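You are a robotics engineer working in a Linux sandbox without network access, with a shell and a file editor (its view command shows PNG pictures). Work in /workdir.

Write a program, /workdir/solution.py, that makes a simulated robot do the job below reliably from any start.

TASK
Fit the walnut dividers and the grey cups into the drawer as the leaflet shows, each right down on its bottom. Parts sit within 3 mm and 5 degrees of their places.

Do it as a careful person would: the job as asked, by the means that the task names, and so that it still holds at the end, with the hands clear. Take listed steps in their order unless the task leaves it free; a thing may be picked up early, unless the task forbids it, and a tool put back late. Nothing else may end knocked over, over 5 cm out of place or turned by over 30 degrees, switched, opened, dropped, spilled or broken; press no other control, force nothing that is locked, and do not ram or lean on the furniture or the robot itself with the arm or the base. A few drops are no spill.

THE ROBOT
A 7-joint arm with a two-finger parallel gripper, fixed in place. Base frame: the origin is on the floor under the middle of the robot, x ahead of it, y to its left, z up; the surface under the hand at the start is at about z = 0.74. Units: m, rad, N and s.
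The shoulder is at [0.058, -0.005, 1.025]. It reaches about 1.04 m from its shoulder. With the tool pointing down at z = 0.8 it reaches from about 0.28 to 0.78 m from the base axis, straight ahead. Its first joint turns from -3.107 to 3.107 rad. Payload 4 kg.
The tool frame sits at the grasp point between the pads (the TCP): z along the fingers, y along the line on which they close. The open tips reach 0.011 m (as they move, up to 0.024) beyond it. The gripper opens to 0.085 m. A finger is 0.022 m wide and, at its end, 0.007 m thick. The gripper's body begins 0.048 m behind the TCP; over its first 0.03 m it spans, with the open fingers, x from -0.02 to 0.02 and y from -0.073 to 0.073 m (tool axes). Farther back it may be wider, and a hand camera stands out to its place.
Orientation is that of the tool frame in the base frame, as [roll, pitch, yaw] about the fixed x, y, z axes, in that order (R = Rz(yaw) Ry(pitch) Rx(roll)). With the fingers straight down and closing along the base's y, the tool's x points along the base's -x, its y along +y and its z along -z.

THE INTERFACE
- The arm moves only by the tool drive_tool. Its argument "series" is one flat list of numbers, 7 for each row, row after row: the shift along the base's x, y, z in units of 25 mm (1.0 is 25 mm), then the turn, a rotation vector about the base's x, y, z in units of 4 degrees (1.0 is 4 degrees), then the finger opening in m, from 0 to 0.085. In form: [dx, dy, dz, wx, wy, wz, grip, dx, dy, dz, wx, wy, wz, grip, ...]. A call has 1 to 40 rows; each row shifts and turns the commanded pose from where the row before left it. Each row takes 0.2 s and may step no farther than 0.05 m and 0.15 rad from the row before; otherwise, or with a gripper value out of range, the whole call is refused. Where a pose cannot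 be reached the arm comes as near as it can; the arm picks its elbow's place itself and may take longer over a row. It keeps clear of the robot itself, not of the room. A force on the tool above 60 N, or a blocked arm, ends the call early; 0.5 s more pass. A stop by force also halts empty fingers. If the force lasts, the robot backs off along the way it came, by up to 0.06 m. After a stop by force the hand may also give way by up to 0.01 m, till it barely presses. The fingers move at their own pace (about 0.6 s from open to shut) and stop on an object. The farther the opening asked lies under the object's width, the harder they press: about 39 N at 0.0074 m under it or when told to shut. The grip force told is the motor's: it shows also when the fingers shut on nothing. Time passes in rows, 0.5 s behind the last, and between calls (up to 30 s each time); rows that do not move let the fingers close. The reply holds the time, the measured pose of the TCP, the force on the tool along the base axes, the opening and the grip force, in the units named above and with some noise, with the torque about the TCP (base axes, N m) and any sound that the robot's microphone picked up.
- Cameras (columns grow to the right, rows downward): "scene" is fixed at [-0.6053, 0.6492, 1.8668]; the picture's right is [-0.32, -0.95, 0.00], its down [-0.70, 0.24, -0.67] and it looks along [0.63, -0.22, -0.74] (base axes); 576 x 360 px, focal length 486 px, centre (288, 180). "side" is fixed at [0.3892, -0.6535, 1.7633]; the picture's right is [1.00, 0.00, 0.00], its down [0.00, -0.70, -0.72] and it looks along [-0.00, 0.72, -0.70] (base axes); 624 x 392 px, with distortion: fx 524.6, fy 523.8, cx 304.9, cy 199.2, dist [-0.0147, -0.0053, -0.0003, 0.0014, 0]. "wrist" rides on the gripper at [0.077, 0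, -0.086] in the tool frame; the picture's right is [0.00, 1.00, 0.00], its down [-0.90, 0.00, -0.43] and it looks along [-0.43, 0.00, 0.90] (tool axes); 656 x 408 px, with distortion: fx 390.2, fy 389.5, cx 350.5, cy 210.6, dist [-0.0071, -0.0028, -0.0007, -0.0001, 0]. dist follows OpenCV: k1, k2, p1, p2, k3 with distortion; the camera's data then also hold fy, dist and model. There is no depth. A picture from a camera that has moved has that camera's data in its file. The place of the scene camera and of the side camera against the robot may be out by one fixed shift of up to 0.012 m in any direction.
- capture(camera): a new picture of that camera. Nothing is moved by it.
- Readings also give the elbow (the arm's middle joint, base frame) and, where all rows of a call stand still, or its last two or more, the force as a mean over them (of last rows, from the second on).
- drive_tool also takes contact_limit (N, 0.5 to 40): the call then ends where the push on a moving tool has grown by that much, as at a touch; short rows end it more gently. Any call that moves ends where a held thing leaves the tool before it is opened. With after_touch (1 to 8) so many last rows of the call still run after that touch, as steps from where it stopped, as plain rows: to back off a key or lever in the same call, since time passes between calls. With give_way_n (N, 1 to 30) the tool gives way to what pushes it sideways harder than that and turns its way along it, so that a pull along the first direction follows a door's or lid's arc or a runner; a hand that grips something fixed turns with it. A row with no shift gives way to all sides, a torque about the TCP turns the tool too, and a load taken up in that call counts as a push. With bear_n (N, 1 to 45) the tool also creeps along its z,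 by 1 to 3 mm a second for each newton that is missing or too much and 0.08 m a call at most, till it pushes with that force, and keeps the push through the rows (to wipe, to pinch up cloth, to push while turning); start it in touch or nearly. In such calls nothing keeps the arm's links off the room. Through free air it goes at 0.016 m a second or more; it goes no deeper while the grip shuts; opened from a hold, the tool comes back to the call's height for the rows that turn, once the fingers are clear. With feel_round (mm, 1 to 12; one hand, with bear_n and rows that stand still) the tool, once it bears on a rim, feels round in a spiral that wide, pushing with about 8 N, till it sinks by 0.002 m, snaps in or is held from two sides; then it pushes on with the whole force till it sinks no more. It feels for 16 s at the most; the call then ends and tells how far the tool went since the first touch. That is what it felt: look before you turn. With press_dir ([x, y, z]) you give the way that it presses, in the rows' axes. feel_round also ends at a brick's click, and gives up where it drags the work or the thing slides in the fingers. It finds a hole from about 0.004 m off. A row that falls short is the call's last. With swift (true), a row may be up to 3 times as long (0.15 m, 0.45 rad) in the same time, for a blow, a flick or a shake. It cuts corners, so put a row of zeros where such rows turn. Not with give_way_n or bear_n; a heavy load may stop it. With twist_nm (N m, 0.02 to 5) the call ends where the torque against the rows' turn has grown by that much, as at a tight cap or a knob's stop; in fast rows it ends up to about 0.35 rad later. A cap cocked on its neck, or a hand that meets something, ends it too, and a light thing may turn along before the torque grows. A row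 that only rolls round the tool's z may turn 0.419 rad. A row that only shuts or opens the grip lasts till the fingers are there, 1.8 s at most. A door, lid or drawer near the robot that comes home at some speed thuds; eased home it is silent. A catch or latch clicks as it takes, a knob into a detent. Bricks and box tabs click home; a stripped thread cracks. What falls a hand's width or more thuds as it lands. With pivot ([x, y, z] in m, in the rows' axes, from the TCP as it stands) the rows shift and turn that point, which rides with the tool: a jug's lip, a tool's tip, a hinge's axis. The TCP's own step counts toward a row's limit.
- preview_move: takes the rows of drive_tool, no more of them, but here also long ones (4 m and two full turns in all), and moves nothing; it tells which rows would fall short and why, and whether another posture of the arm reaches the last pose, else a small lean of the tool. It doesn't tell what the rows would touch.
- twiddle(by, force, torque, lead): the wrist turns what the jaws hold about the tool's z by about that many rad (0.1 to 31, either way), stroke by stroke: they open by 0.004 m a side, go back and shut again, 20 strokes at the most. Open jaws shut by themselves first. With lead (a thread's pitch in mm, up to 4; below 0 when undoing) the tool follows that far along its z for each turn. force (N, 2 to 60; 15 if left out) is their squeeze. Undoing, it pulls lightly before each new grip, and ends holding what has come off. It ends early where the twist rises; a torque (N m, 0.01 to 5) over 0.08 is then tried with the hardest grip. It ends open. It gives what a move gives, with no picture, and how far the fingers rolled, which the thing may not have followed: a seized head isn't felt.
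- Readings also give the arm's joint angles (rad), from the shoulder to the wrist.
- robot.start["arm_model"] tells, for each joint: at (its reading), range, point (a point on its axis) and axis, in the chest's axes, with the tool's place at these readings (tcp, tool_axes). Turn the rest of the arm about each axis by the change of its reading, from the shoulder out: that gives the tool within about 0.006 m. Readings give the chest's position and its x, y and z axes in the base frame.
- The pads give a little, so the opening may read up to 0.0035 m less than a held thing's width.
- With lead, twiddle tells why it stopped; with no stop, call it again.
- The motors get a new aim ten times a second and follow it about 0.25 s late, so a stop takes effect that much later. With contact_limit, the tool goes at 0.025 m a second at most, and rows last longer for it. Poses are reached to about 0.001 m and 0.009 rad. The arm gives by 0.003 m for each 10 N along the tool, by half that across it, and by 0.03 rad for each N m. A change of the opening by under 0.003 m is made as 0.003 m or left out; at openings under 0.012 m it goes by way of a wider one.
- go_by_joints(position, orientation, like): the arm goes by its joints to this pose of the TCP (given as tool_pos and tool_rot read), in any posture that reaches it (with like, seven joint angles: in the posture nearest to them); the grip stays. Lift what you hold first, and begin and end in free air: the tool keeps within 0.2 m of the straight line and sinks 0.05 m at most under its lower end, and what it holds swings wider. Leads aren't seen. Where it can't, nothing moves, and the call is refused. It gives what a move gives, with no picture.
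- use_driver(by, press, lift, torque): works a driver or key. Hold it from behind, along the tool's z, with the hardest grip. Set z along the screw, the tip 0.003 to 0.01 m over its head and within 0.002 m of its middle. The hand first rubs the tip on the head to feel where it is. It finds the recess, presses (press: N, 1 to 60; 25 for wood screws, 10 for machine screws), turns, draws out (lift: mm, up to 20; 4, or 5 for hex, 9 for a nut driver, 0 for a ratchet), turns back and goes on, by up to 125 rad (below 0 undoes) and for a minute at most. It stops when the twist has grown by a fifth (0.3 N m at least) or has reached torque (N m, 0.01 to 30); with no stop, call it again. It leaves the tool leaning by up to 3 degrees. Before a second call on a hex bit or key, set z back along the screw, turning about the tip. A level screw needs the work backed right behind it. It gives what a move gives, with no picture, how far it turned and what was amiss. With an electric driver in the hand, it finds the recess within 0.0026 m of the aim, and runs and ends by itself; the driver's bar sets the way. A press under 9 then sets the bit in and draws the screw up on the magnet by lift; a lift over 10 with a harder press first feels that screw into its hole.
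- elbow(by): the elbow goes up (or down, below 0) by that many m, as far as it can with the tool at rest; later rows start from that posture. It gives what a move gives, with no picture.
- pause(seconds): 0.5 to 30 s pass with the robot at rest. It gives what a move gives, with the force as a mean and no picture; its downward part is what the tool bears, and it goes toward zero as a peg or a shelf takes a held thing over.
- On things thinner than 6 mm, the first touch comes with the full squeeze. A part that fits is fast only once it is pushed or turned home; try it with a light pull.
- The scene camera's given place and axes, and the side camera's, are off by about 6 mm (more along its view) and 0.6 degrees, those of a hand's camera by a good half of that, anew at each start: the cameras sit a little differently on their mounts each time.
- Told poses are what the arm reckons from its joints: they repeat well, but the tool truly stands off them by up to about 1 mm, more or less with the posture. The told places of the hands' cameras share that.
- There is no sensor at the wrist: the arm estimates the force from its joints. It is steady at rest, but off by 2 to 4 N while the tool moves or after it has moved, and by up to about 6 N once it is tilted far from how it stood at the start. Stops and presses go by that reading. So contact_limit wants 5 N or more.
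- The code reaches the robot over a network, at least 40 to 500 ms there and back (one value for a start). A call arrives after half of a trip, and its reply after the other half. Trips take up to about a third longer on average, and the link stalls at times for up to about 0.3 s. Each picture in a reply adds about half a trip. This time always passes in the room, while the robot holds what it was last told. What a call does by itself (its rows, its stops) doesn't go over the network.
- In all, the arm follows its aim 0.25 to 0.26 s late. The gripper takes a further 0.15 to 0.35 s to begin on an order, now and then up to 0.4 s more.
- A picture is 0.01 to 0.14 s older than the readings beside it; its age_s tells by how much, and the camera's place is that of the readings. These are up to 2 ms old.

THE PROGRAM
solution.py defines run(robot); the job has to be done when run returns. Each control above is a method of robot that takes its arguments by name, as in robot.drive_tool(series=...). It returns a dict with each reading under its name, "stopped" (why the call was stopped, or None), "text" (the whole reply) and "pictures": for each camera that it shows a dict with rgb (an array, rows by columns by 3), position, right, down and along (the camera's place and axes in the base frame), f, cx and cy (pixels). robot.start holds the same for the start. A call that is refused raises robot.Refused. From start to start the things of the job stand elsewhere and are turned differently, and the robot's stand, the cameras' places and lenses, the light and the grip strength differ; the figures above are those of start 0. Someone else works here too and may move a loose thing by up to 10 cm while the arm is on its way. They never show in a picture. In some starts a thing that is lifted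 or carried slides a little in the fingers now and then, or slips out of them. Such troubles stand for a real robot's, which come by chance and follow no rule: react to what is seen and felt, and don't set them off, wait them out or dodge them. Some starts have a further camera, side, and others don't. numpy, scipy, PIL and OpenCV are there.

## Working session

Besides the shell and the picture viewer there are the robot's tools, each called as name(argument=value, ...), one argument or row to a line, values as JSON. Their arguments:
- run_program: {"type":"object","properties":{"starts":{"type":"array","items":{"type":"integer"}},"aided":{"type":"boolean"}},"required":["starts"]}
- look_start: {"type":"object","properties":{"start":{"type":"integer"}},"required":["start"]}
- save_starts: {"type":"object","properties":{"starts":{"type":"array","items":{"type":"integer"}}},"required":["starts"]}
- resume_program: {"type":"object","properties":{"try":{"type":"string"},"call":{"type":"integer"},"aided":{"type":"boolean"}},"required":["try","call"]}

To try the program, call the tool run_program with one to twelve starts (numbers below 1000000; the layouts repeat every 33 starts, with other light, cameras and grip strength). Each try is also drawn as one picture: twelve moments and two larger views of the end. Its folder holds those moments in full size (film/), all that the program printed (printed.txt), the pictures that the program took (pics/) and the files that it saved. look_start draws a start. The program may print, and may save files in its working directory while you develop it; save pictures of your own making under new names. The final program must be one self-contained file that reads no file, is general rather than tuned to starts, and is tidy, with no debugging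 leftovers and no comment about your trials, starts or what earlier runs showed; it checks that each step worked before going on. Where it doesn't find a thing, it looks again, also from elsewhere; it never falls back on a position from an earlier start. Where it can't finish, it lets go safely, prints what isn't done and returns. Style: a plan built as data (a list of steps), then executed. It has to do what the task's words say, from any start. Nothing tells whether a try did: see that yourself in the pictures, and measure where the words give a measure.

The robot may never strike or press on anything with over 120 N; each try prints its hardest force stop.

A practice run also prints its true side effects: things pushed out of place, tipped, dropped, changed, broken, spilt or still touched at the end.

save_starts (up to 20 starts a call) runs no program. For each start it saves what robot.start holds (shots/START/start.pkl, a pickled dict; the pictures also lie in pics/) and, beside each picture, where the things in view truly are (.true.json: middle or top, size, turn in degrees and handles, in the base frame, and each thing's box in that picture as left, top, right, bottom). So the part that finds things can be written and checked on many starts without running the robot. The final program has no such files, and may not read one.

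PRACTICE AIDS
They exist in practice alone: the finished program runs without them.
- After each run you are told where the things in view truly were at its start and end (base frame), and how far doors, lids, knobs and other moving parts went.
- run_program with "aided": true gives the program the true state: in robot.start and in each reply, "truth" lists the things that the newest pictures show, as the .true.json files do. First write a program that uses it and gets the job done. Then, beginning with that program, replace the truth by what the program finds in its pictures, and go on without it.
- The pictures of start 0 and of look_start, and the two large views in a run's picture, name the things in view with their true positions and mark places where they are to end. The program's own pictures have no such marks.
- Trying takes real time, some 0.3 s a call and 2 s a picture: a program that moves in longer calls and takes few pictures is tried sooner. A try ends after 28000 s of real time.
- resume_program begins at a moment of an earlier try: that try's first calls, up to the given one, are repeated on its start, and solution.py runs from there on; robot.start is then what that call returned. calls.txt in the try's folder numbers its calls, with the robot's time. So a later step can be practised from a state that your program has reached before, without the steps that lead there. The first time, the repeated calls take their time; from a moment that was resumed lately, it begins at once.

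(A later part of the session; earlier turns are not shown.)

```bash
cd /workdir; cat src/p3_arm.py; sed -n 1,330p src/p4_job.py
```

```text
# ----------------------------------------------------------------------------------- the arm

CARRY = 0.91                # a height of the TCP at which a held part clears the drawer


class Trouble(Exception):
    """A step did not work."""


def azimuth(T):
    return np.arctan2(*(T[:2, 3] - SHOULDER[:2])[::-1])


def heading(T):
    """The tool's turn about the vertical, whatever its lean."""
    _, _, z, w = Rotation.from_matrix((T @ inv(FINGERS_DOWN))[:3, :3]).as_quat()
    return 2 * np.arctan2(z, w)


def roll(T):
    """About what the last joint reads at this pose."""
    return wrap(heading(T) - azimuth(T))


def stretch(T):
    """From the shoulder to the wrist at this pose of the tool."""
    return norm(carry(T, WRIST) - SHOULDER)


def wrist_angles(T):
    """About what the last two joints read at this pose, with the elbow straight up."""
    wrist, far = carry(T, WRIST), min(stretch(T), UPPER_ARM + FOREARM - MM)
    dip = np.arccos((FOREARM ** 2 + far ** 2 - UPPER_ARM ** 2) / (2 * FOREARM * far))
    forearm = pose(yaw=azimuth(pose(*wrist))) @ pitched(dip + np.arccos((wrist[2] - SHOULDER[2]) / stretch(T)))
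    x, y, z = (inv(forearm) @ T)[2, :3]
    return np.arccos(z), roll(T) + wrap(np.arctan2(y, x) - roll(T))


def leaned(T, point, angle):
    """The pose turned about a point, so that the wrist comes toward the robot."""
    return about(pose(*point, azimuth(pose(*point))), pitched(-angle)) @ T


def within_reach(T, point, limit=0.72, nearest=0.0):
    """The pose, leaned about a point no more than it takes to have the wrist neither too far nor too near."""
    def excess(option):
        return max(0, stretch(option) - limit, nearest - norm((carry(option, WRIST) - SHOULDER)[:2]))

    way = 1 if stretch(T) > limit else -1
    return min((leaned(T, point, way * angle) for angle in np.arange(0, 60, 0.5) * DEG), key=excess) if excess(T) else T


def between(a, b, share):
    T = np.eye(4)
    T[:3, :3] = twist(untwist(b @ inv(a)) * share)[:3, :3] @ a[:3, :3]
    T[:3, 3] = a[:3, 3] + share * (b[:3, 3] - a[:3, 3])
    return T


def difference(a, b):
    """The shift and the turn, in the base's axes, that lead from pose a to pose b."""
    return np.r_[b[:3, 3] - a[:3, 3], untwist(b @ inv(a))[3:]]


def rows_for(a, b, step):
    change = difference(a, b)
    return int(np.ceil(max(norm(change[:3]) / step, norm(change[3:]) / 0.13, 1e-6)))


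class Arm:
    """Moves the tool to poses, and keeps track of the pose that the arm was last told."""

    def __init__(self, robot):
        self.robot = robot
        self.read(robot.start)
        self.aim, self.grip = self.tool, WIDE_OPEN
        self.mount = inv(self.tool) @ camera_pose(robot.start["pictures"]["wrist"])

    def read(self, reply):
        self.tool = pose(*reply["tool_pos"])
        self.tool[:3, :3] = Rotation.from_euler("xyz", reply["tool_rot"]).as_matrix()
        self.force, self.squeeze = np.array(reply["wrist_force"]), reply["grasp_force"]
        self.opening, self.joints = reply["opening"], reply["joint angles"]
        self.short = next((reply[name] for name in reply if name.startswith("out of reach")), None)
        self.stopped = reply["stopped"] or self.short

    def drive(self, poses, **options):
        """One row for each pose. Tells whether all of them ran."""
        swings = 0
        while poses:
            way = [self.aim] + poses[:40]
            series = [float(v) for a, b in zip(way, way[1:])
                      for v in (*difference(a, b) / np.repeat([25 * MM, 4 * DEG], 3), self.grip)]
            self.read(self.robot.drive_tool(series=series, **options))
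            if not self.stopped:
                self.aim, poses = way[-1], poses[40:]
                continue
            row = int(np.clip(int((re.findall(r"row (\d+)", self.stopped) or [1])[0]), 1, len(way) - 1))
            self.aim = self.tool
            if "row's line" in self.stopped:
                line, gone = way[row][:3, 3] - way[row - 1][:3, 3], self.tool[:3, 3] - way[row - 1][:3, 3]
                self.aim = between(way[row - 1], way[row], np.clip(gone @ line / (line @ line + 1e-12), 0, 1))
                self.aim[2, 3] = self.tool[2, 3]
            cramped = "robot's body" in self.stopped
            if not (cramped or self.short) or swings == 4:
                return False
            swings += 1
            self.read(self.robot.elbow(by=-0.04 if cramped and self.joints[2] * self.joints[0] < 0 else 0.1))
            self.aim = self.tool
            poses = self.rows_to(way[row], 0.02) + poses[row:]
        return True

    def glide(self, poses):
        """Drives through free air and comes to rest."""
        if not self.drive(poses + poses[-1:]):
            raise Trouble(f"the arm was stopped on its way: {self.stopped}")

    def anchor(self, like=None):
        """Tells the arm its aim as a whole pose, since stops leave the sum of the rows in doubt."""
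        angles = Rotation.from_matrix(self.aim[:3, :3]).as_euler("xyz")
        with suppress(self.robot.Refused):
            self.read(self.robot.go_by_joints(position=self.aim[:3, 3].tolist(), orientation=angles.tolist(),
                                              like=like or self.joints))

    def set_elbow(self, target):
        """Keeps the elbow from drifting aside, and leans it away from the mast for work on the far left."""
        side, (_, shoulder, swing, elbow, _, wrist, last) = azimuth(self.aim), self.joints
        lean = float(np.clip(max(side, azimuth(target)) - 60 * DEG, 0, 0.6))
        if abs(swing + lean) > 0.3 or shoulder < 0:
            self.travel(raised(self.aim, max(0, CARRY - self.aim[2, 3])))
            self.anchor([side - lean, abs(shoulder), -lean, elbow, 0, wrist, last + wrap(roll(self.aim) - last)])

    def rows_to(self, target, step):
        count = rows_for(self.aim, target, step)
        return [between(self.aim, target, (n + 1) / count) for n in range(count)]

    def line(self, target, step=0.025, rest=0, **options):
        return self.drive(self.rows_to(target, step) + [target] * rest, **options)

        self.grip = opening
        self.drive([self.aim] * 2)

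    def travel(self, target, height=0.0, step=0.04):
        """Rises to the height, swings round the robot without winding up the wrist, and comes down."""
        ends = [raised(T, max(0, height - T[2, 3])) for T in (self.aim, target)]
        ends = [T if stretch(T) < 0.728 else within_reach(T, T[:3, 3], 0.728) for T in ends]
        rolls = [self.joints[6] + wrap(roll(ends[0]) - self.joints[6]), roll(ends[1])]
        polar = np.array([[azimuth(T), norm(T[:2, 3] - SHOULDER[:2]), T[2, 3], r] for T, r in zip(ends, rolls)])
        leans = [pose(yaw=-heading(T)) @ T for T in ends]
        fine = [between(self.aim, ends[0], s) for s in np.linspace(0, 1, 20)]
        for share in np.linspace(0, 1, 200):
            side, radius, z, turn = polar[0] + share * (polar[1] - polar[0])
            T = pose(yaw=side + turn) @ between(*leans, share)
            T[:3, 3] = SHOULDER[0] + radius * np.cos(side), SHOULDER[1] + radius * np.sin(side), z
            fine.append(pose(*(SHOULDER - carry(T, WRIST))[:2] * max(0, 1 - 0.728 / stretch(T))) @ T)
        fine += [between(ends[1], target, s) for s in np.linspace(0, 1, 20)]
        changes = np.array([difference(a, b) for a, b in zip(fine, fine[1:])])
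        way = np.r_[0, np.cumsum(np.maximum(norm(changes[:, :3], axis=1) / step, norm(changes[:, 3:], axis=1) / 0.14))]
        count = int(way[-1]) + 3
        speeds = np.minimum.reduce([np.ones(count), np.arange(1, count + 1) / 3, np.arange(count, 0, -1) / 3])
        marks = np.interp(np.cumsum(speeds) / speeds.sum() * way[-1], way, np.arange(len(fine)))
        poses = [between(fine[int(m)], fine[min(int(m) + 1, len(fine) - 1)], m % 1) for m in marks[:-1]]
        self.glide(poses + [target])

    def viewpoint(self, point, distance, like, up=8 * DEG):
        """The tool's pose, turned like the given one, for a picture that has the point so far up."""
        T = pose(*-like[:3, 3]) @ like
        T[:3, 3] = point - carry(T @ self.mount, distance * np.array([0, -np.sin(up), np.cos(up)]))
        return within_reach(T, point, 0.70, 0.36)

    def look(self):
        return View(self.robot.capture(camera="wrist")["pictures"]["wrist"], self.tool, self.mount, self.opening)

    def look_from(self, target):
        self.set_elbow(target)
        try:
            self.travel(target, CARRY)
        except Trouble:
            if not self.short:
                raise
        return self.look()


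# -------------------------------------------------------------------------- choosing a grasp

# grip: the tool's pose in the part's frame; goal: the part's next pose; spare: how far over the goal it is let go
Grasp = namedtuple("Grasp", "cost part grip goal spare", defaults=[0.0])


def seat_of(step, turn=0):
    return pose(step.x * MM, step.y * MM, FLOOR, (step.turn + turn) * DEG)


def width_of(kind, grip):
    return abs(grip[:3, 1]) @ np.ptp(KINDS[kind].solid.bounds, axis=1)


def jaws(part, grip):
    """The openings for going round a part, holding it and letting it go."""
    width = width_of(part.kind, grip)
    if width < 0.02:
        scooping = abs((part.pose @ grip)[2, 1]) > 0.9
        return 40 * MM if scooping else width + 8 * MM, 0.0, width + 8 * MM
    return tuple(width + np.array((14, -3, 6) if part.kind == "cup" else (10, -8, 6)) * MM)


def descent(across):
    """The steepest way down for fingers that close along this line."""
    way = across * across[2] - (0, 0, 1)
    return way / norm(way)


def has_room(tool, openings, bodies, margin=2.5 * MM):
    """Whether the hand keeps clear of the bodies. Its tips may come very near to what is under them."""
    return all(gap(carry(raised(tool, 2 * MM), hand_points(opening)), bodies) > margin for opening in openings)


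def apart_from(bodies, part, catalogue=KINDS):
    return [(solid, T) for solid, T in bodies
            if solid is not catalogue[part.kind].solid or norm(T[:3, 3] - part.pose[:3, 3]) > 10 * MM]


def grip_on(kind, side, tilt, bite):
    """The tool's pose in the part's frame, with the camera toward one side and tilted up on it."""
    tips = KINDS[kind].solid.bounds[2, 1] - bite * MM + 11 * MM * abs(np.sin(tilt))
    at_tips = pose(z=tips, yaw=side * DEG) @ pitched(-tilt) @ FINGERS_DOWN
    return at_tips @ pose(z=-tip_reach(width_of(kind, at_tips)))


def seating_grasps(step, part, drawer):
    """Grasps by the faces that take a standing part to its place. The fingers cannot follow a cup into its cell."""
    kind = KINDS[step.kind]
    for own in (0, 90) if step.kind == "cup" else (0,):
        turned = part._replace(pose=part.pose @ pose(yaw=own * DEG))
        for side, tilt, bite in lattice((0, 180), np.arange(-20, 51, 2) * DEG, kind.bites):
            grip = grip_on(step.kind, side, tilt, bite)
            cost = abs(tilt) + max(0, -tilt) + 0.2 * DEG * (25 - bite) ** 1.5
            spare = (bite - 12) * MM if step.kind == "cup" else 0.0
            for turn in kind.turns:
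                seat = drawer @ seat_of(step, turn)
                if stretch(raised(seat @ grip, spare + 0.1)) < 0.724:
                    yield Grasp(cost, turned, grip, seat, spare)


def loose_grips(part, bodies, tilts=range(-50, 71, 5)):
    """Cost and grip for the ways to take a part from above, however it lies, each as deep as there is room for."""
    solid, others = KINDS[part.kind].solid, apart_from(bodies, part)
    alongs = (0, -12, 12, -45, 45) if solid.size[0] > 0.1 else (0, -12, 12)
    for axis, side in lattice((0, 1, 2), (1, -1)):
        across, width = side * part.pose[:3, axis], solid.size[axis]
        if width > 0.07 or abs(across[2]) > 0.75:
            continue
        down, top = descent(across), np.eye(4)
        top[:3] = np.c_[np.cross(across, down), across, down, solid.surface(part.pose, down)]
        for tilt, along in lattice(tilts, alongs) * (DEG, MM):
            for depth in np.array([24, 18, 14, 11, 9, 8, 7, 6, 5, 4]) * MM:
                tips = top @ pose(along, 0, depth - 11 * MM * abs(np.sin(tilt))) @ pitched(tilt)
                tool = tips @ pose(z=-tip_reach(width))
                grip = inv(part.pose) @ tool
                if has_room(tool, [width], others) and has_room(tool, jaws(part, grip)[:1], bodies):
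                    yield 2 * abs(across[2]) + abs(along) / 0.03 + 6 * MM / depth, part, grip
                    break


def on_the_front(kind, y):
    """A divider's pose in the drawer's frame when it lies flat on the walnut front, its top edge jutting inward."""
    return pose(BOARD.bounds[0, 0] + 4 * MM + PLATE / 2, y, FRONT + KINDS[kind].solid.size[1] / 2, -np.pi / 2) @ rolled(np.pi / 2)


def scooping_grips(part, drawer):
    """Grips by the faces on a divider that lies on the front. The lower finger tips it up as they shut."""
    off = inv(drawer @ on_the_front(part.kind, 0)) @ part.pose
    if off[2, 2] > 0.99 and norm(off[1:3, 3]) < 5 * MM:
        tipped = part._replace(pose=about(drawer @ pose(BOARD.bounds[0, 1], 0, FRONT), pitched(22 * DEG)) @ part.pose)
        for side, tilt in lattice((0, 180), (0, 20 * DEG, 40 * DEG)):
            yield tilt, tipped, grip_on(part.kind, side, tilt, 17)


def free_spots(drawer, bodies):
    """The three handiest places on the table that have room for a cup."""
    spots = [drawer @ pose(x, y) for x, y in lattice(np.arange(-0.44, 0.45, 0.055), np.arange(-0.08, 0.21, 0.055))]
    spots = [pose(*T[:3, 3], azimuth(T)) for T in spots if gap(carry(T, [(0, 0, 0.08)]), bodies) > 0.079]
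    return sorted(spots, key=lambda T: abs(norm(T[:2, 3] - SHOULDER[:2]) - 0.53) + 0.1 * abs(azimuth(T)))[:3]


def righting_grasps(part, places, drawer, bodies):
    """Grasps that stand a part up in one of the places.

    At a higher cost they only bring it to where it can be taken better: a divider flat on the front,
    a cup on its side with its mouth neither toward the robot nor away from it.
    """
    solid, others = KINDS[part.kind].solid, apart_from(bodies, part)
    turns = solid.turnings({"cup": "O", "short divider": "D2"}.get(part.kind, "C2"))
    turns = [turn for turn in turns if part.kind != "cup" or turn[2, 2] + abs(turn[1, 2]) > 0.5]
    goals, scoops = [(0.0, place) for place in places], list(scooping_grips(part, drawer))
    if part.kind != "cup" and not scoops:
        goals += [(4 - 5 * y, drawer @ on_the_front(part.kind, y)) for y in (0.04, 0, -0.04)]
    goals = [(cost + 4 * (abs(turn[2, 2]) < 0.5), goal @ turn) for cost, goal in goals for turn in turns
             if gap(carry(raised(goal, 3 * MM), solid.rim), others) > 0.3 * MM]

    def stoop(tool):
        """The cost of the tool's lean. The wrist keeps clear of the robot, and of what lies beyond the work area."""
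        wrist = carry(tool, WRIST)
        x, y, _ = carry(inv(drawer), wrist)
        allowed = norm((wrist - SHOULDER)[:2]) > 0.27 and abs(x) < 0.63 and y < 0.3 and tool[2, 2] < -0.3
        return 2 + 2 * tool[2, 2] + 20 * max(0, azimuth(pose(*wrist)) - 85 * DEG) ** 2 if allowed else np.inf

    for cost, taken, grip in [*loose_grips(part, bodies), *scoops]:
        cost += stoop(taken.pose @ grip)
        for extra, goal in goals:
            if abs((goal @ grip)[2, 1]) < 0.1 and cost + stoop(goal @ grip) < np.inf:
                yield Grasp(cost + extra + stoop(goal @ grip), taken, grip, goal)


def strain(tool):
    """The cost of a pose to the arm. It may lean a little to make up for a lack of reach."""
    short = max(0, stretch(raised(tool, 20 * MM)) - 0.724)
    if short > 25 * MM or stretch(tool) < 0.3:
        return np.inf
    bend, spin = wrist_angles(tool)
    turn = max(abs(spin), abs(roll(tool)))
    if bend > 110 * DEG or turn > 165 * DEG:
        return np.inf
    return short / MM * 3 * DEG + 0.03 * turn + 5 * max(0, turn - 150 * DEG)


def choose_grasp(grasps, bodies):
    """The easiest of the grasps that have reach and room at both ends of the way, or None."""
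    options = []
    for grasp in grasps:
        taking, leaving = grasp.part.pose @ grasp.grip, raised(grasp.goal @ grasp.grip, grasp.spare)
        cost = grasp.cost + strain(taking) + strain(leaving) + 0.2 * stretch(taking)
        if cost < np.inf:
            options.append((cost, grasp, taking, leaving))
    for _, grasp, taking, leaving in sorted(options, key=lambda option: option[0]):
        (wide, _, free), width = jaws(grasp.part, grasp.grip), width_of(grasp.part.kind, grasp.grip)
        others = apart_from(bodies, grasp.part)
        if has_room(leaving, (free, width), others, 1.5 * MM) and has_room(taking, [wide], others):
            return grasp
    return None


def fingertips_on(solid, T, bodies):
    """The poses in which the shut hand has room to press on the middle of a body, the steepest first."""
    tools = [pose(yaw=yaw_of(T) + turn) @ pitched(tilt) @ FINGERS_DOWN
             for turn, tilt in lattice((0, 90, 180, 270), np.arange(-40, 41, 10)) * DEG]
    tools = [pose(*solid.surface(T, tool[:3, 2])) @ tool @ pose(z=-tip_reach(0) - 11 * MM * abs(tool[2, 0])) for tool in tools]
    return sorted((tool for tool in tools if has_room(tool, [0], bodies)), key=lambda tool: strain(tool) + 20 * tool[2, 2])


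def free_to_shift(tools, shifts, bodies):
    """The first of the poses from which the shut hand can make these shifts, or None."""
    return next((tool for tool in tools if all(
        strain(T) < np.inf and has_room(T, [0], bodies) for T in (pose(*shift) @ tool for shift in shifts))), None)


def choose_drag(part, bodies, blocks):
    """The tool's pose and its shifts that draw a divider to where the fingers have room round it, or None.

    An empty block in the way is shoved ahead by the divider, which then comes back a little.
    """
    solid, firm = KINDS[part.kind].solid, apart_from(bodies, part)
    tools, middle = fingertips_on(solid, part.pose, firm + blocks), carry(part.pose, solid.middle)
    core = carry(raised(part.pose, 3 * MM), np.clip(solid.rim, *(solid.bounds + (3 * MM, -3 * MM)).T))
    core = np.array([middle] + [point for point in core if gap(point[None], firm) > MM])
    level = max(TABLE_Z, carry(part.pose, solid.rim)[:, 2].min()) + solid.size[1] / 2
    flat = pose(*middle[:2], level, yaw_of(part.pose)) @ rolled(np.pi / 2) @ pose(*-solid.middle)
    outline, face = carry(raised(flat, 2 * MM), solid.rim), part.pose[:3, 1] * np.sign(part.pose[2, 1])

    def free_run(points, way, others):
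        return next((s for s in np.arange(4, 160, 4) * MM if gap(points + s * way, others) == 0), 0.16)

    options = []
    for turn in np.arange(0, 360, 22.5) * DEG:
        way = pose(yaw=yaw_of(flat) + turn)[:3, 0]
        if tools and way @ face < 0.75:             # the fingers cannot pull a steep face toward themselves
            runs = [free_run(outline, way, [block]) if way @ (block[1][:3, 3] - middle) > 0 else 1 for block in blocks]
            for distance, beyond in lattice(np.arange(8 * MM, free_run(core, way, firm) - 4 * MM, 8 * MM), (0, 17 * MM)):
                shoves = np.maximum(0, distance + beyond + 3 * MM - np.array(runs))
                options.append((distance + beyond + 4 * sum(shoves), way, distance, beyond, shoves))
    for _, way, distance, beyond, shoves in sorted(options, key=lambda option: option[0])[:300]:
        after = firm + [(block, pose(*s * way) @ T) for (block, T), s in zip(blocks, shoves)]
        moved = part._replace(pose=pose(*(distance - 3 * MM) * way) @ flat)
        if any(strain(moved.pose @ grip) < np.inf for _, _, grip in loose_grips(moved, after, [0])):
            shifts = [0 * way, (distance + beyond + 5 * MM) * way] + [(distance - 4 * MM) * way] * int(beyond > 0)
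            tool = free_to_shift(tools, shifts, firm)
            if tool is not None:
                return tool, shifts
    return None


# ------------------------------------------------------------------------ a part in the hand

class Load:
    """A part in the fingers. It may slide down in them, and it swivels easily about their tips."""

    SLIDES = (0.3, 1.5, 8, 0.1, 0.3, 0.4), [pose(z=-depth * MM) for depth in (0, 4, 8, 12, 16)]
    SWIVELS = (0.3, 1, 0.3, 0.1, 8, 0.4), [pitched(angle * DEG) for angle in (0, -4, 4, -8, 8)]

    def __init__(self, grasp, held, home):
        self.grasp, self.home, self.kind = grasp, home, grasp.part.kind
        self.solid = KINDS[self.kind].solid
        self.half = self.solid.bounds[0, 1]
        self.held = self.seen = held        # in the tool frame: as reckoned, and as the last picture had it
        self.slid = 0.0

    def tips(self):
        return pose(*carry(inv(self.seen), (0, 0, 0.02)))

    def moved(self, T, change):
        return T @ about(self.tips(), change)

    def compare(self, view, motions, others=()):
        """Which of these motions since the last picture fits this one best: its match, and its shift and turn."""
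        (doubt, starts), guess, pivot = motions, view.tool @ self.seen, self.tips()
        fits = [fit([view], self.solid, guess, doubt, others, (7, 5, 3, 2, 2), self.moved(guess, start), pivot)
                for start in starts]
        found = max(fits, key=lambda f: f.match + 0.05 * (f is fits[0]))
        return found.match, untwist(inv(guess @ pivot) @ found.pose @ pivot)

    def slide(self, depth):
        self.slid += depth
        self.held = self.held @ pose(z=-depth)

    def check(self, view):
        """Takes in a slide since the grasp. Tells how far beside the middle of the fingers the part appears."""
        match, change = self.compare(view, self.SLIDES)
        note("   hand", match, change / U)
        if match < 0.75 * KINDS[self.kind].match or change[2] > 4 * MM:
            raise Trouble(f"the {self.kind} does not sit in the fingers as it was taken")
        self.held = self.moved(self.held, pose(yaw=change[5]))
        if change[2] < -3 * MM:
            self.slide(-change[2] - 0.7 * MM)
        self.seen = self.moved(self.seen, twist(change))
        aside = self.seen[1, 3] - self.held[1, 3]
        self.seen = pose(y=-aside) @ self.seen
        return aside

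    def settle(self, view):
        """Takes in how the part has moved since a grasp of any sort."""
        _, across, ahead = self.grasp.grip[:3, :3].T
        if width_of(self.kind, self.grasp.grip) < 0.02 and ahead[2] < -0.5:
            depth = -self.compare(view, self.SLIDES)[1][2]
            return self.slide(depth * (depth > 3 * MM))
        starts = [twist(np.r_[ahead * depth * MM, across * angle * DEG]) for depth, angle in lattice((0, 6, 12), (0, -10, 10))]
        match, change = self.compare(view, ((3, 3, 3, 5, 5, 5), starts))
        note("   settle", match, change / U)
        if match > 0.6:
            self.held = self.seen = self.moved(self.seen, twist(change))

    def follow(self, view, others):
        """Takes in a slide or a swivel since the last picture."""
        (match, swivel), (rival, slide) = (self.compare(view, m, others) for m in (self.SWIVELS, self.SLIDES))
        note("   follow", match, swivel[4] / DEG, rival, slide[2] / MM)
        if slide[2] < -2 * MM and rival > match - 0.03 and (rival > match + 0.05 or abs(swivel[4]) > 1.5 * DEG):
            self.slide(-slide[2])
            self.seen = self.moved(self.seen, twist(slide))
            if rival < match + 0.05:
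                raise Trouble(f"the {self.kind} has moved in the fingers")
        else:
            self.held = self.moved(self.held, pitched(swivel[4]))
            self.seen = self.moved(self.seen, twist(swivel))


GENTLE = 7                  # N
# Where to try next if a part does not go in: mm away from the end that was held up, and mm across.
OFFSETS = [(0, 0), (0.7, 0), (0.3, 0.8), (0.3, -0.8), (1.5, 0), (0.7, 1.5), (0.7, -1.5)]
RUB = [(0, 0), (1, 0), (1, 1), (0, 1), (-1, 1), (-1, 0), (-1, -1), (0, -1), (1, -1), (0, 0),
       (-1, 1), (-1, -1), (0, 0), (1, 1), (0, 0)]


def ledges(step):
    """The heights of a part's bottom at which it has to slip into grooves, notches or a cell."""
    if step.kind == "long divider":
        return [WALL]
    if step.kind == "crossbar":
        return [WALL, FLOOR + PLATE / 2]
    return [WALL, FLOOR + PLATE] if step.y or step.kind == "cup" else [FLOOR + PLATE]


class Insertion:
    """Lowers the part in hand into its place, ledge by ledge."""

    def __init__(self, job, step):
        self.job, self.arm, self.load = job, job.arm, job.load
        self.seat, self.ledges = inv(job.drawer) @ job.load.grasp.goal, ledges(step)
        self.margin = 4 * MM + self.load.half * DEG         # above a ledge, the part is clear of it
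        self.depth = 3 * MM + self.load.half * 3 * DEG      # below it, an end that is held up shows
        self.inward = -np.sign(step.y) * self.seat[1, :2] * (step.kind == "short divider")
        self.shift = np.zeros(2)
        self.steer_by_load()

    def steer_by_load(self):
        self.unslid = self.load.held @ pose(z=self.load.slid)

    def at(self, height, aside=(0, 0), yaw=0):
        """The tool's pose that has the part's bottom at this height over the table."""
        part = pose(*(self.shift + aside), height - FLOOR + self.load.slid, yaw)
        return self.job.drawer @ self.seat @ part @ inv(self.unslid)

    def offset(self):
        return untwist(inv(self.job.drawer @ self.seat) @ self.arm.tool @ self.load.held)

    def ends(self):
        bottom = [(-self.load.half, 0, 0), (self.load.half, 0, 0)]
        return carry(inv(self.job.drawer) @ self.arm.tool @ self.load.held, bottom)[:, 2]

    def height(self):
        return self.ends().mean()

    def see_drawer(self, view):
```

```bash
cd /workdir; sed -n 330,810p src/p4_job.py
```

```text
    def see_drawer(self, view):
        found = fit([view], self.job.filled, self.job.drawer, (2, 2, 0.5, 0.05, 0.05, 0.3),
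                    [(self.load.solid, view.tool @ self.load.seen)], pivot=pose(*self.seat[:2, 3], WALL))
        note("   drawer", found.match, untwist(inv(self.job.drawer @ self.seat) @ found.pose @ self.seat) / U, "ends", self.ends() / MM, true_part(self.arm.tool @ self.load.held))
        if found.match > 0.55:
            self.job.drawer = found.pose
        return found.match > 0.55

    def approach(self):
        for _ in range(3):
            self.arm.travel(self.at(FRONT + self.margin + 2 * MM), CARRY)
            view = self.arm.look()
            self.arm.mount = pose(y=-self.load.check(view)) @ self.arm.mount
            view.camera = view.tool @ self.arm.mount
            if self.see_drawer(view):
                return
            self.job.find_drawer()
        raise Trouble("the drawer is not where it was")

    def line_up(self, height):
        """Over the place. The wrist ignores small turns, so it is brought to its heading by larger ones."""
        self.steer_by_load()
        self.arm.glide(self.arm.rows_to(self.at(height), 0.015))
        self.arm.anchor()
        for kick in (1.2, -1.5, 1.8, -2.1, 2.4, -2.7):
            note("   settle", self.offset() / U)
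            if abs(self.offset()[5]) * self.load.half < 0.4 * MM:
                break
            self.arm.glide([self.at(height, yaw=kick * DEG), self.at(height)])

    def push(self, ledge, below):
        """Down past a ledge. Once one end is in, a long part swings a little so that the other finds its groove."""
        start = min(ledge + self.margin, self.height())
        rows = self.arm.rows_to(self.at(start), 5 * MM)
        rows += [self.at(height) for height in np.arange(start, below - 3 * MM, -1.5 * MM)[1:]]
        for n, height in enumerate(np.arange(below - 4 * MM, below - self.depth, -MM)):
            rows.append(self.at(height, yaw=(1, 0, -1, 0)[n % 4] * DEG * (self.load.half > 0.05)))
        free = self.arm.drive(rows + [self.at(below - self.depth)], contact_limit=GENTLE)
        note("  push", ledge / MM, self.shift / MM, free, self.offset() / U, self.arm.force)
        if not free and ledge != self.ledges[0]:
            pressed = self.height() - 3 * MM
            self.arm.drive([self.at(pressed, 1.5 * MM * np.array(aside)) for aside in RUB])
            note("  rub", pressed / MM, self.offset() / U, self.arm.force)
            if self.height() < pressed + MM:
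                free = self.arm.line(self.at(below - self.depth), 1.5 * MM, contact_limit=GENTLE)
                note("  push on", free, self.offset() / U, self.arm.force)

    def clear(self, ledge):
        """Gets both ends past a ledge. A picture may make too much of a slide, so a slid part goes deeper."""
        first, held_up = ledge == self.ledges[0], 0
        base = 0.6 * MM * self.inward if first else self.shift
        for away, across in OFFSETS:
            self.shift = base + np.array([-held_up * away, across]) * MM
            if first:
                self.line_up(ledge + self.margin)
            below = ledge - min(self.load.slid, 4 * MM)
            self.push(ledge, below)
            view = self.arm.look()
            self.load.follow(view, [(self.job.filled, self.job.drawer)])
            self.see_drawer(view)
            if self.ends().max() < below - self.depth / 2 - 0.5 * MM:
                self.shift = self.shift - 0.6 * MM * self.inward * first
                return
            slope = np.diff(self.ends())[0]
            held_up = np.sign(slope) * (abs(slope) > self.depth / 2)
            swivel = abs(untwist(inv(self.unslid) @ self.load.held)[4])
            note("  FAILED", ledge / MM, "swivel", swivel / DEG, "held up", held_up)
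            if first:
                self.arm.line(raised(self.arm.aim, ledge + self.margin - self.ends().min()), 6 * MM)
            elif swivel > 4 * DEG:
                break
            else:
                self.arm.line(raised(self.arm.aim, 4 * MM))
        raise Trouble(f"the {self.load.kind} does not go in")

    def sink(self):
        """Down till the part meets the floor, or as far as the fingers may go."""
        lowest = FLOOR - self.load.slid + (self.load.grasp.spare or -3 * MM)
        rows = self.arm.rows_to(self.at(min(FLOOR + 16 * MM, self.height())), 4 * MM)
        rows += [self.at(height) for height in np.arange(lowest, min(FLOOR + 16 * MM, self.height()), 1.5 * MM)[::-1]]
        free = self.arm.drive(rows, contact_limit=GENTLE)
        note("  sink", self.shift / MM, free, self.offset() / U, self.arm.force)

    def run(self):
        self.approach()
        for ledge in self.ledges:
            self.clear(ledge)
        self.sink()


# ----------------------------------------------------------------------------------- the job

STRAIGHT_DOWN = 17 * DEG    # the tool's tilt at which the camera looks straight down
SURVEY = [(-0.28, -0.06), (-0.45, -0.06), (-0.45, 0.18), (-0.3, 0.18), (-0.08, 0.18), (0.16, 0.18),
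          (0.38, 0.18), (0.42, -0.06), (0.26, -0.06)]
OUTSKIRTS = [(0.45, 0.28), (-0.48, 0.26)]
# Where along its half length a part is pressed till it is right down, and with how many N.
PRESSES = [(0, GENTLE), (0, 15), (0.5, 15), (-0.5, 15), (0, 15), (0.8, 20), (-0.8, 20), (0, 20)]


class Job:
    def __init__(self, robot):
        self.robot, self.arm = robot, Arm(robot)
        self.drawer, self.filled, self.done = None, DRAWER, []
        self.parts, self.blocks = [], []                # what stands on the table
        self.first_blocks = []                          # where the blocks stood before one was shoved aside
        self.tried = []                                 # the tool's poses in this step's tries at righting a part
        self.load = self.fallen = self.doubted = None
        self.surveys, self.fresh = 0, False             # fresh: whether the table was surveyed in this step

    def bodies(self, blocks=True):
        loose = self.parts + [self.fallen] * (self.fallen is not None)
        return [(self.filled, self.drawer), (TABLE, self.drawer)] + shapes(loose) + shapes(self.blocks * blocks, BLOCKS)

    def wanted(self, kind):
        return sum(step.kind == kind for step in PLAN[len(self.done):])

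    def grasp_for_seating(self, step, parts, bodies):
        return choose_grasp((grasp for part in parts for grasp in seating_grasps(step, part, self.drawer)), bodies)

    def grasp_for_righting(self, step, part):
        """A grasp that brings the part nearer to being seated. One that was tried before counts as worse."""
        bodies, thickness = self.bodies(), KINDS[part.kind].solid.size[1]
        others = apart_from(bodies, part)
        places = free_spots(self.drawer, others) if part.kind == "cup" else [
            block.pose @ slot for block in self.blocks for slot in BLOCKS[block.kind].slots
            if KINDS[block.kind].solid.size[1] == thickness]
        places = [T for T in places if self.grasp_for_seating(step, [Part(part.kind, T)], others)]

        def weighed(grasp):
            repeats = sum(norm((grasp.part.pose @ grasp.grip - tool) * (1, 1, 1, 20)) < 0.3 for tool in self.tried)
            return grasp._replace(cost=grasp.cost + repeats)

        grasp = choose_grasp(map(weighed, righting_grasps(part, places, self.drawer, bodies)), bodies)
        note("RIGHT", len(places), grasp and (grasp.cost, width_of(grasp.part.kind, grasp.grip) / MM, (grasp.part.pose @ grasp.grip)[:3, 2], (grasp.goal @ grasp.grip)[:3, 2], carry(inv(self.drawer), grasp.goal[:3, 3]) / MM))
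        if grasp:
            self.tried.append(grasp.part.pose @ grasp.grip)
        return grasp

    def look_at(self, frame, x, y, distance, facing=90, tilt=STRAIGHT_DOWN):
        """A picture of the point x, y of a frame on the table."""
        like = pose(yaw=yaw_of(frame) + facing * DEG) @ pitched(-tilt) @ FINGERS_DOWN
        return self.arm.look_from(self.arm.viewpoint(carry(frame, [x, y, 0.05]), distance, like))

    def places_to_look(self):
        """Where the drawer was last, where the scene camera has it, and then all round the robot's front."""
        if self.drawer is not None:
            yield self.drawer
        spotted = spot_drawer([View(self.robot.capture(camera="scene")["pictures"]["scene"])])
        if spotted is not None:
            yield spotted
        for side in np.array([30, 0, 60, -30]) * DEG:
            yield pose(z=TABLE_Z, yaw=side) @ pose(0.5, yaw=-np.pi / 2)

    def find_drawer(self):
        """Gets a good picture of the drawer from right above it."""
        for rough in self.places_to_look():
            for _ in range(3):
                view = self.look_at(rough, 0, 0, 0.42)
                spotted = spot_drawer([view])
                if spotted is None:
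                    break
                found = max((fit([view], self.filled, spotted @ pose(yaw=turn), (15, 10, 5, 0.5, 0.5, 3),
                                 reaches=(12, 10, 8, 6, 4, 3, 2)) for turn in (0, np.pi)), key=lambda f: f.match)
                note("drawer", found.match, untwist(found.pose) / MM)
                above, rough = norm(difference(rough, found.pose)) < 0.1, levelled(found.pose, TABLE_Z)
                if above and found.match > 0.65:
                    self.drawer = rough
                    return view, found
        raise Trouble("the drawer is nowhere to be seen")

    def calibrate(self):
        """Finds the drawer, and learns from it how the camera sits on the hand."""
        for _ in range(3):
            views, fits = map(list, zip(self.find_drawer()))
            for x, y, facing in [(0.1, 0, 90), (0.1, 0, 180), (-0.1, 0, 90), (-0.1, 0, 0)]:
                views.append(self.look_at(self.drawer, x, y, 0.24, facing, 0))
                fits.append(search(views[-1:], DRAWER, fits[0].pose, (8, 8, 5, 0.5, 0.5, 1), span=8 * MM))
            if min(found.match for found in fits) > 0.55:
                correction, self.drawer = calibrate(views, fits)
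                self.arm.mount = self.arm.mount @ correction
                note("calib", [(round(float(f.match), 2), f.count) for f in fits], untwist(correction) / U, untwist(self.drawer) / MM)
                return
        raise Trouble("the drawer cannot be made out")

    def survey(self):
        """Looks for the parts that stand on the table, each time from other places."""
        shift = 0.06 * np.array([np.sin(2.4 * self.surveys), np.cos(2.4 * self.surveys)]) * (self.surveys > 0)
        self.surveys, self.fresh = self.surveys + 1, True
        views = [self.look_at(self.drawer, *(point + shift), 0.40) for point in SURVEY]
        spotted = spot_parts(views, self.drawer)
        self.parts = [part for kind in KINDS for part in [p for p in spotted if p.kind == kind][:self.wanted(kind)]]
        seen = spot_blocks(views, self.drawer, self.parts)
        self.blocks = seen + [old for old in self.blocks if sum(new.kind == old.kind for new in seen) < BLOCKS[old.kind].count
                              and all(norm((old.pose - new.pose)[:2, 3]) > 0.06 for new in seen)]
        if self.doubted:
            self.forget(self.doubted)
        self.doubted = None
        note("survey", len(self.parts), len(self.blocks), [(p.kind[:2], *(carry(inv(self.drawer), p.pose[:3, 3])[:2] / MM).round().astype(int).tolist()) for p in self.parts])
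        return views

    def forget(self, part):
        self.parts = [p for p in self.parts if p.kind != part.kind or norm(difference(p.pose, part.pose)[:2]) > 0.015]

    def remember(self, kind, T):
        """Takes a part for standing or for fallen, by its pose. A short divider may stand either way up."""
        if kind == "short divider":
            T = max(T @ KINDS[kind].solid.turnings("D2"), key=lambda way: way[2, 2])
        if T[2, 2] > 0.998:
            self.parts.append(Part(kind, levelled(T, T[2, 3])))
        else:
            self.fallen = Part(kind, T)

    def spot_fallen(self, views, kind, hint=None):
        self.fallen = None
        known = self.parts + [Part(step.kind, self.drawer @ seat_of(step)) for step in self.done]
        alike = shapes(part for part in known if (part.kind == "cup") == (kind == "cup")) + [(BOARD, self.drawer)]
        found = spot_fallen(views, self.drawer, kind, self.bodies(), alike, hint)
        self.fallen = found and Part(kind, found.pose)
        return found

    def take_stock(self, kind):
        """Looks where everything is now, and for a fallen part if one of this kind is missing."""
        self.arm.grip, self.fallen = WIDE_OPEN, None
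        views = [self.find_drawer()[0]] + self.survey()
        if sum(part.kind == kind for part in self.parts) < self.wanted(kind):
            self.spot_fallen(views + [self.look_at(self.drawer, *point, 0.40) for point in OUTSKIRTS], kind)

    def refit(self, views, block):
        found = search(views, BLOCKS[block.kind].solid, block.pose, (5, 5, 0.3, 0.1, 0.1, 3), apart_from(self.bodies(), block, BLOCKS))
        note("  refit", found.match, found.count, untwist(inv(block.pose) @ found.pose)[[0, 1, 5]] / U[[0, 1, 5]])
        return block._replace(pose=found.pose) if found.match > 0.7 and found.count > 150 else block

    def locate_fallen(self):
        """Looks at the fallen part from three sides, and again if it was not where these looks were aimed."""
        kind, solid = self.fallen.kind, KINDS[self.fallen.kind].solid
        self.arm.grip = WIDE_OPEN
        for _ in range(3):
            middle, views = carry(self.fallen.pose, solid.middle), []
            for aside, ahead in np.array([(-20, 12), (20, 12), (0, -20)]) * (1.5 if kind == "cup" else 1) * DEG:
                like = self.drawer @ rolled(ahead) @ pitched(aside) @ pose(yaw=np.pi / 2) @ pitched(-STRAIGHT_DOWN)
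                views.append(self.arm.look_from(self.arm.viewpoint(middle, 0.23 + solid.size[0] / 2, like @ FINGERS_DOWN, 4 * DEG)))
            found = self.spot_fallen(views, kind, self.fallen.pose)
            if not found:
                break
            note("LOCATED", kind, found.match, true_part(found.pose, solid.middle))
            rests = gap(carry(found.pose, solid.rim), apart_from(self.bodies(), self.fallen)) < 0.01
            if rests and found.match > KINDS[kind].match + 0.06 and norm(carry(found.pose, solid.middle) - middle) < 0.04:
                self.blocks, self.fallen = [self.refit(views, block) for block in self.blocks], None
                return self.remember(kind, found.pose)
        self.fallen = None
        raise Trouble(f"the fallen {kind} cannot be made out")

    def sight(self, grasp):
        """Looks at a standing part from close by. Gives the grasp on the part as it stands now."""
        arm, part, kind = self.arm, grasp.part, KINDS[grasp.part.kind]
        tool, half = part.pose @ grasp.grip, kind.solid.bounds[0, 1]
        end = carry(part.pose, [half * grasp.grip[0, 0], 0, kind.solid.bounds[2, 1]])
        arm.grip = WIDE_OPEN
        views = []
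        if half > 0.05:
            aslant = part.pose @ rolled(-18 * DEG * np.sign(carry(inv(part.pose), SHOULDER)[1])) @ grasp.grip
            views.append(arm.look_from(arm.viewpoint(carry(part.pose, [0, 0, PLATE]), 0.15 + 1.4 * half, aslant, 0)))
        views.append(arm.look_from(arm.viewpoint(end, 0.14 + 0.7 * half, tool, 11 * DEG)))
        others = apart_from(self.bodies(), part)
        found = search(views, kind.solid, part.pose, (5, 5, 0.3, 0.1, 0.1, 4), others, 4 * MM)
        note("PICK", part.kind, "tilt", np.degrees(np.arccos(np.clip(-tool[2, 2], -1, 1))), "roll", roll(tool) / DEG, "seen", found.match, found.count, untwist(inv(part.pose) @ found.pose) / U, true_part(found.pose))
        if found.match < kind.match or part.kind == "cup" and hollowness(views, found.pose) < 1.2:
            self.doubted = part
            raise Trouble(f"the {part.kind} does not stand as it seemed to")
        if part.kind != "cup" and not self.fresh and corner_tone(views, kind.solid, found.pose, others) < 0.1:
            raise Trouble(f"the {part.kind} has been moved")
        return grasp._replace(part=part._replace(pose=found.pose))

    def pick(self, grasp, height=0.0):
        """Comes to a part at this height, takes it and lifts it clear."""
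        arm, part = self.arm, grasp.part
        tool = part.pose @ grasp.grip
        off = lambda shift: within_reach(pose(*shift) @ tool, carry(tool, [0, 0, 0.02]) + shift, 0.73)
        arm.grip, tight, _ = jaws(part, grasp.grip)
        arm.travel(off(-36 * MM * descent(tool[:3, 1])), height)
        if not arm.line(off(np.zeros(3)), 5 * MM, contact_limit=10) and norm(difference(tool, arm.tool)[:3]) > 2 * MM:
            raise Trouble(f"the fingers met something beside the {part.kind}")
        arm.set_grip(tight)
        if arm.squeeze < 10 and tight:
            arm.set_grip(tight - 3.5 * MM)
        note("shut", arm.opening / MM, difference(tool, arm.tool) / U, arm.force, arm.squeeze)
        if abs(arm.opening - width_of(part.kind, grasp.grip)) > 3.5 * MM:
            raise Trouble(f"the fingers did not close on the {part.kind}")

        # The fingers square the part and bring it to their middle; the rest of their error stays.
        held = inv(grasp.grip @ twist(untwist(inv(tool) @ arm.tool) * (1, 0, 1, 0, 1, 0)))
        home = arm.tool @ held
        self.load = Load(grasp, held, levelled(home, home[2, 3]) if part.pose[2, 2] > 0.999 else home)
        self.forget(part)
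        if not arm.drive([off(np.array([0, 0, rise * MM])) for rise in (2, 5, 10, 16, 24, 36, 50, 60)]):
            raise Trouble(f"the {part.kind} did not come up: {arm.stopped}")

    def holds(self):
        return self.load is not None and self.arm.opening > width_of(self.load.kind, self.load.grasp.grip) - 4 * MM

    def let_go(self):
        """Opens the fingers a little and draws them up."""
        self.arm.set_grip(min(self.arm.opening + 7 * MM, WIDE_OPEN))
        self.load = None
        self.arm.line(raised(self.arm.aim, 0.06))

    def put_down(self, goal):
        """Stands the part in hand in a slot or on the table, or lays it down."""
        arm, load, upright = self.arm, self.load, abs(goal[2, 2]) > 0.999

        def over(height, across=0):
            place = raised(goal @ pose(y=across * MM), height)
            return within_reach(place @ inv(load.held), carry(place, load.solid.middle), 0.73)

        arm.set_elbow(goal)
        arm.travel(over(45 * MM), CARRY + load.half * abs((arm.tool @ load.held)[2, 0]))
        load.settle(arm.look())
        arm.anchor()
        for across in (0, 1, -1, 2, -2, 3, -3, 4, -4, 5, -5, 0) if upright and load.kind != "cup" else [0]:
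            arm.glide(arm.rows_to(over(24 * MM, across), 0.01))
            arm.line(over(-7 * MM, across), 2 * MM, contact_limit=GENTLE)
            height = (arm.tool @ load.held - goal)[2, 3]
            note("put down", across, height / MM, load.slid / MM, arm.force)
            if height < 9 * MM:
                break
        self.remember(load.kind, goal)
        self.let_go()

    def drag(self, tool, shifts):
        """Presses the shut fingers on a thing and draws it over the table."""
        arm = self.arm
        arm.grip = 0.0
        arm.travel(tool @ pose(z=-35 * MM), CARRY)
        if not arm.line(tool @ pose(z=12 * MM), 3 * MM, contact_limit=GENTLE):
            for step in np.diff(shifts, axis=0):
                arm.drive([arm.aim] * 2 + arm.rows_to(pose(*step) @ arm.aim, 3 * MM), bear_n=10)
                arm.aim = arm.aim @ pose(z=(inv(arm.aim) @ arm.tool)[2, 3])
        arm.line(arm.aim @ pose(z=-0.06), 0.01)

    def stand_up(self, step):
        """Makes a move toward standing the fallen part up. Tells whether there was a way."""
        self.locate_fallen()
        if not self.fallen:
            return True
        grasp = self.grasp_for_righting(step, self.fallen)
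        if grasp:
            self.pick(grasp, CARRY)
            self.fallen = None
            self.put_down(grasp.goal)
            return True
        drag = step.kind != "cup" and choose_drag(self.fallen, self.bodies(blocks=False), shapes(self.blocks, BLOCKS))
        note("DRAG", drag and (carry(inv(self.drawer), drag[0][:3, 3]) / MM, (np.array(drag[1]) @ self.drawer[:3, :3])[1:, :2].ravel() / MM))
        if drag:
            self.first_blocks = self.first_blocks or self.blocks
            self.drag(*drag)
            self.take_stock(step.kind)
        return bool(drag)

    def take(self, step):
        """Picks a part for the step. One that has fallen, or has no room for the hand, is first stood up elsewhere."""
        for _ in range(7):
            if self.fallen and self.stand_up(step):
                continue
            among = [part for part in self.parts if part.kind == step.kind]
            grasp = self.grasp_for_seating(step, among, self.bodies())
            if grasp:
                return self.pick(self.sight(grasp))
            grasp = next(filter(None, (self.grasp_for_righting(step, part) for part in among)), None)
            if not grasp:
                break
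            self.pick(self.sight(grasp))
            self.put_down(grasp.goal)
        raise Trouble(f"no {step.kind} can be taken")

    def press_home(self, step):
        """Presses on a part in its place. The height of the touch tells whether it is right down."""
        arm, (_, half), _, (_, top) = self.arm, *KINDS[step.kind].solid.bounds
        arm.grip, turn = 0.047 if step.kind == "cup" else 0.0, heading(arm.aim)
        for along, force in PRESSES:
            spot = carry(self.drawer @ seat_of(step), [along * half * (half > 0.05), 0, top])
            touch = pose(*spot, turn) @ FINGERS_DOWN @ pose(z=-tip_reach(arm.grip))
            clear = raised(touch, max(0.035, arm.aim[2, 3] - touch[2, 3]))
            arm.travel(clear)
            rows = arm.rows_to(raised(touch, 4 * MM), 4 * MM) + [raised(touch, h * MM) for h in range(3, -6, -1)]
            met = not arm.drive(rows, contact_limit=force)
            height = arm.tool[2, 3] - touch[2, 3]
            note("  PRESS", along, met, height / MM, arm.force, true_part(self.drawer @ seat_of(step)))
            arm.line(clear, 0.015)
            if height < -3 * MM:
                break
            if not along and height < 2.8 * MM:
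                return
        raise Trouble(f"the {step.kind} is not right down in its place")

    def put_back(self):
        self.arm.line(raised(self.arm.aim, np.clip(CARRY - self.arm.aim[2, 3], 0, 0.08)), 6 * MM)
        self.put_down(self.load.home)

    def recover(self, kind):
        """Puts back what is still in hand; otherwise looks where everything is now."""
        if self.holds():
            return self.put_back()
        self.let_go()
        self.take_stock(kind)

    def fell_in_place(self, step):
        """Whether the part that was lost is the right way up in its place."""
        if self.fallen is None:
            return False
        solid, off = KINDS[step.kind].solid, inv(self.drawer @ seat_of(step)) @ self.fallen.pose
        upright = off[2, 2] > 0.9 or step.kind == "short divider"
        return upright and norm(carry(off, solid.middle) - solid.middle) < 4 * MM

    def fit_part(self, step):
        self.tried, self.fresh = [], False
        for attempt in range(10):
            try:
                if attempt:
                    self.recover(step.kind)
                if self.fell_in_place(step):
                    self.fallen = None
                else:
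                    self.take(step)
                    Insertion(self, step).run()
                    self.let_go()
                self.press_home(step)
            except (Trouble, self.robot.Refused) as trouble:
                note("TROUBLE", str(trouble)[:100])
                continue
            self.filled = self.filled.joined(KINDS[step.kind].solid, seat_of(step))
            self.done.append(step)
            return
        raise Trouble(f"the {step.kind} could not be fitted")

    def tidy(self):
        """Draws back the blocks that were shoved aside."""
        for _ in range(4):
            ways = [(block, min(((first.pose - block.pose)[:3, 3] for first in self.first_blocks), key=norm, default=0))
                    for block in self.blocks]
            block, shift = max(ways, key=lambda way: norm(way[1]), default=(None, 0))
            if norm(shift) < 0.03:
                return
            shifts = [0 * shift, shift]
            bodies = self.bodies(blocks=False)
            tool = free_to_shift(fingertips_on(BLOCKS[block.kind].solid, block.pose, bodies), shifts, bodies)
            note("TIDY", block.kind, shift / MM, tool is not None)
            if tool is None or norm(shift) > 0.1:
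                break
            self.drag(tool, shifts)
            self.arm.grip = WIDE_OPEN
            self.survey()
        raise Trouble("a block is not back in its place")

    def withdraw(self):
        """Stands what is still in hand back in its place, and lifts the hand clear."""
        with suppress(Trouble, self.robot.Refused):
            if self.holds():
                self.put_back()
        with suppress(Trouble, self.robot.Refused):
            self.let_go()
            self.arm.travel(raised(self.arm.aim, max(0, 1.0 - self.arm.aim[2, 3])))


U = np.repeat([MM, DEG], 3)


def run(robot):
    job = Job(robot)
    try:
        job.calibrate()
        job.survey()
        for step in PLAN:
            mark(job)
            job.fit_part(step)
        job.tidy()
    except (Trouble, robot.Refused) as trouble:
        print(f"Stopped: {trouble}.")
    job.withdraw()
    for step in PLAN[len(job.done):]:
        print(f"Not done: the {step.kind} of panel {step.panel}, at x {step.x} mm, y {step.y} mm in the drawer.")
```

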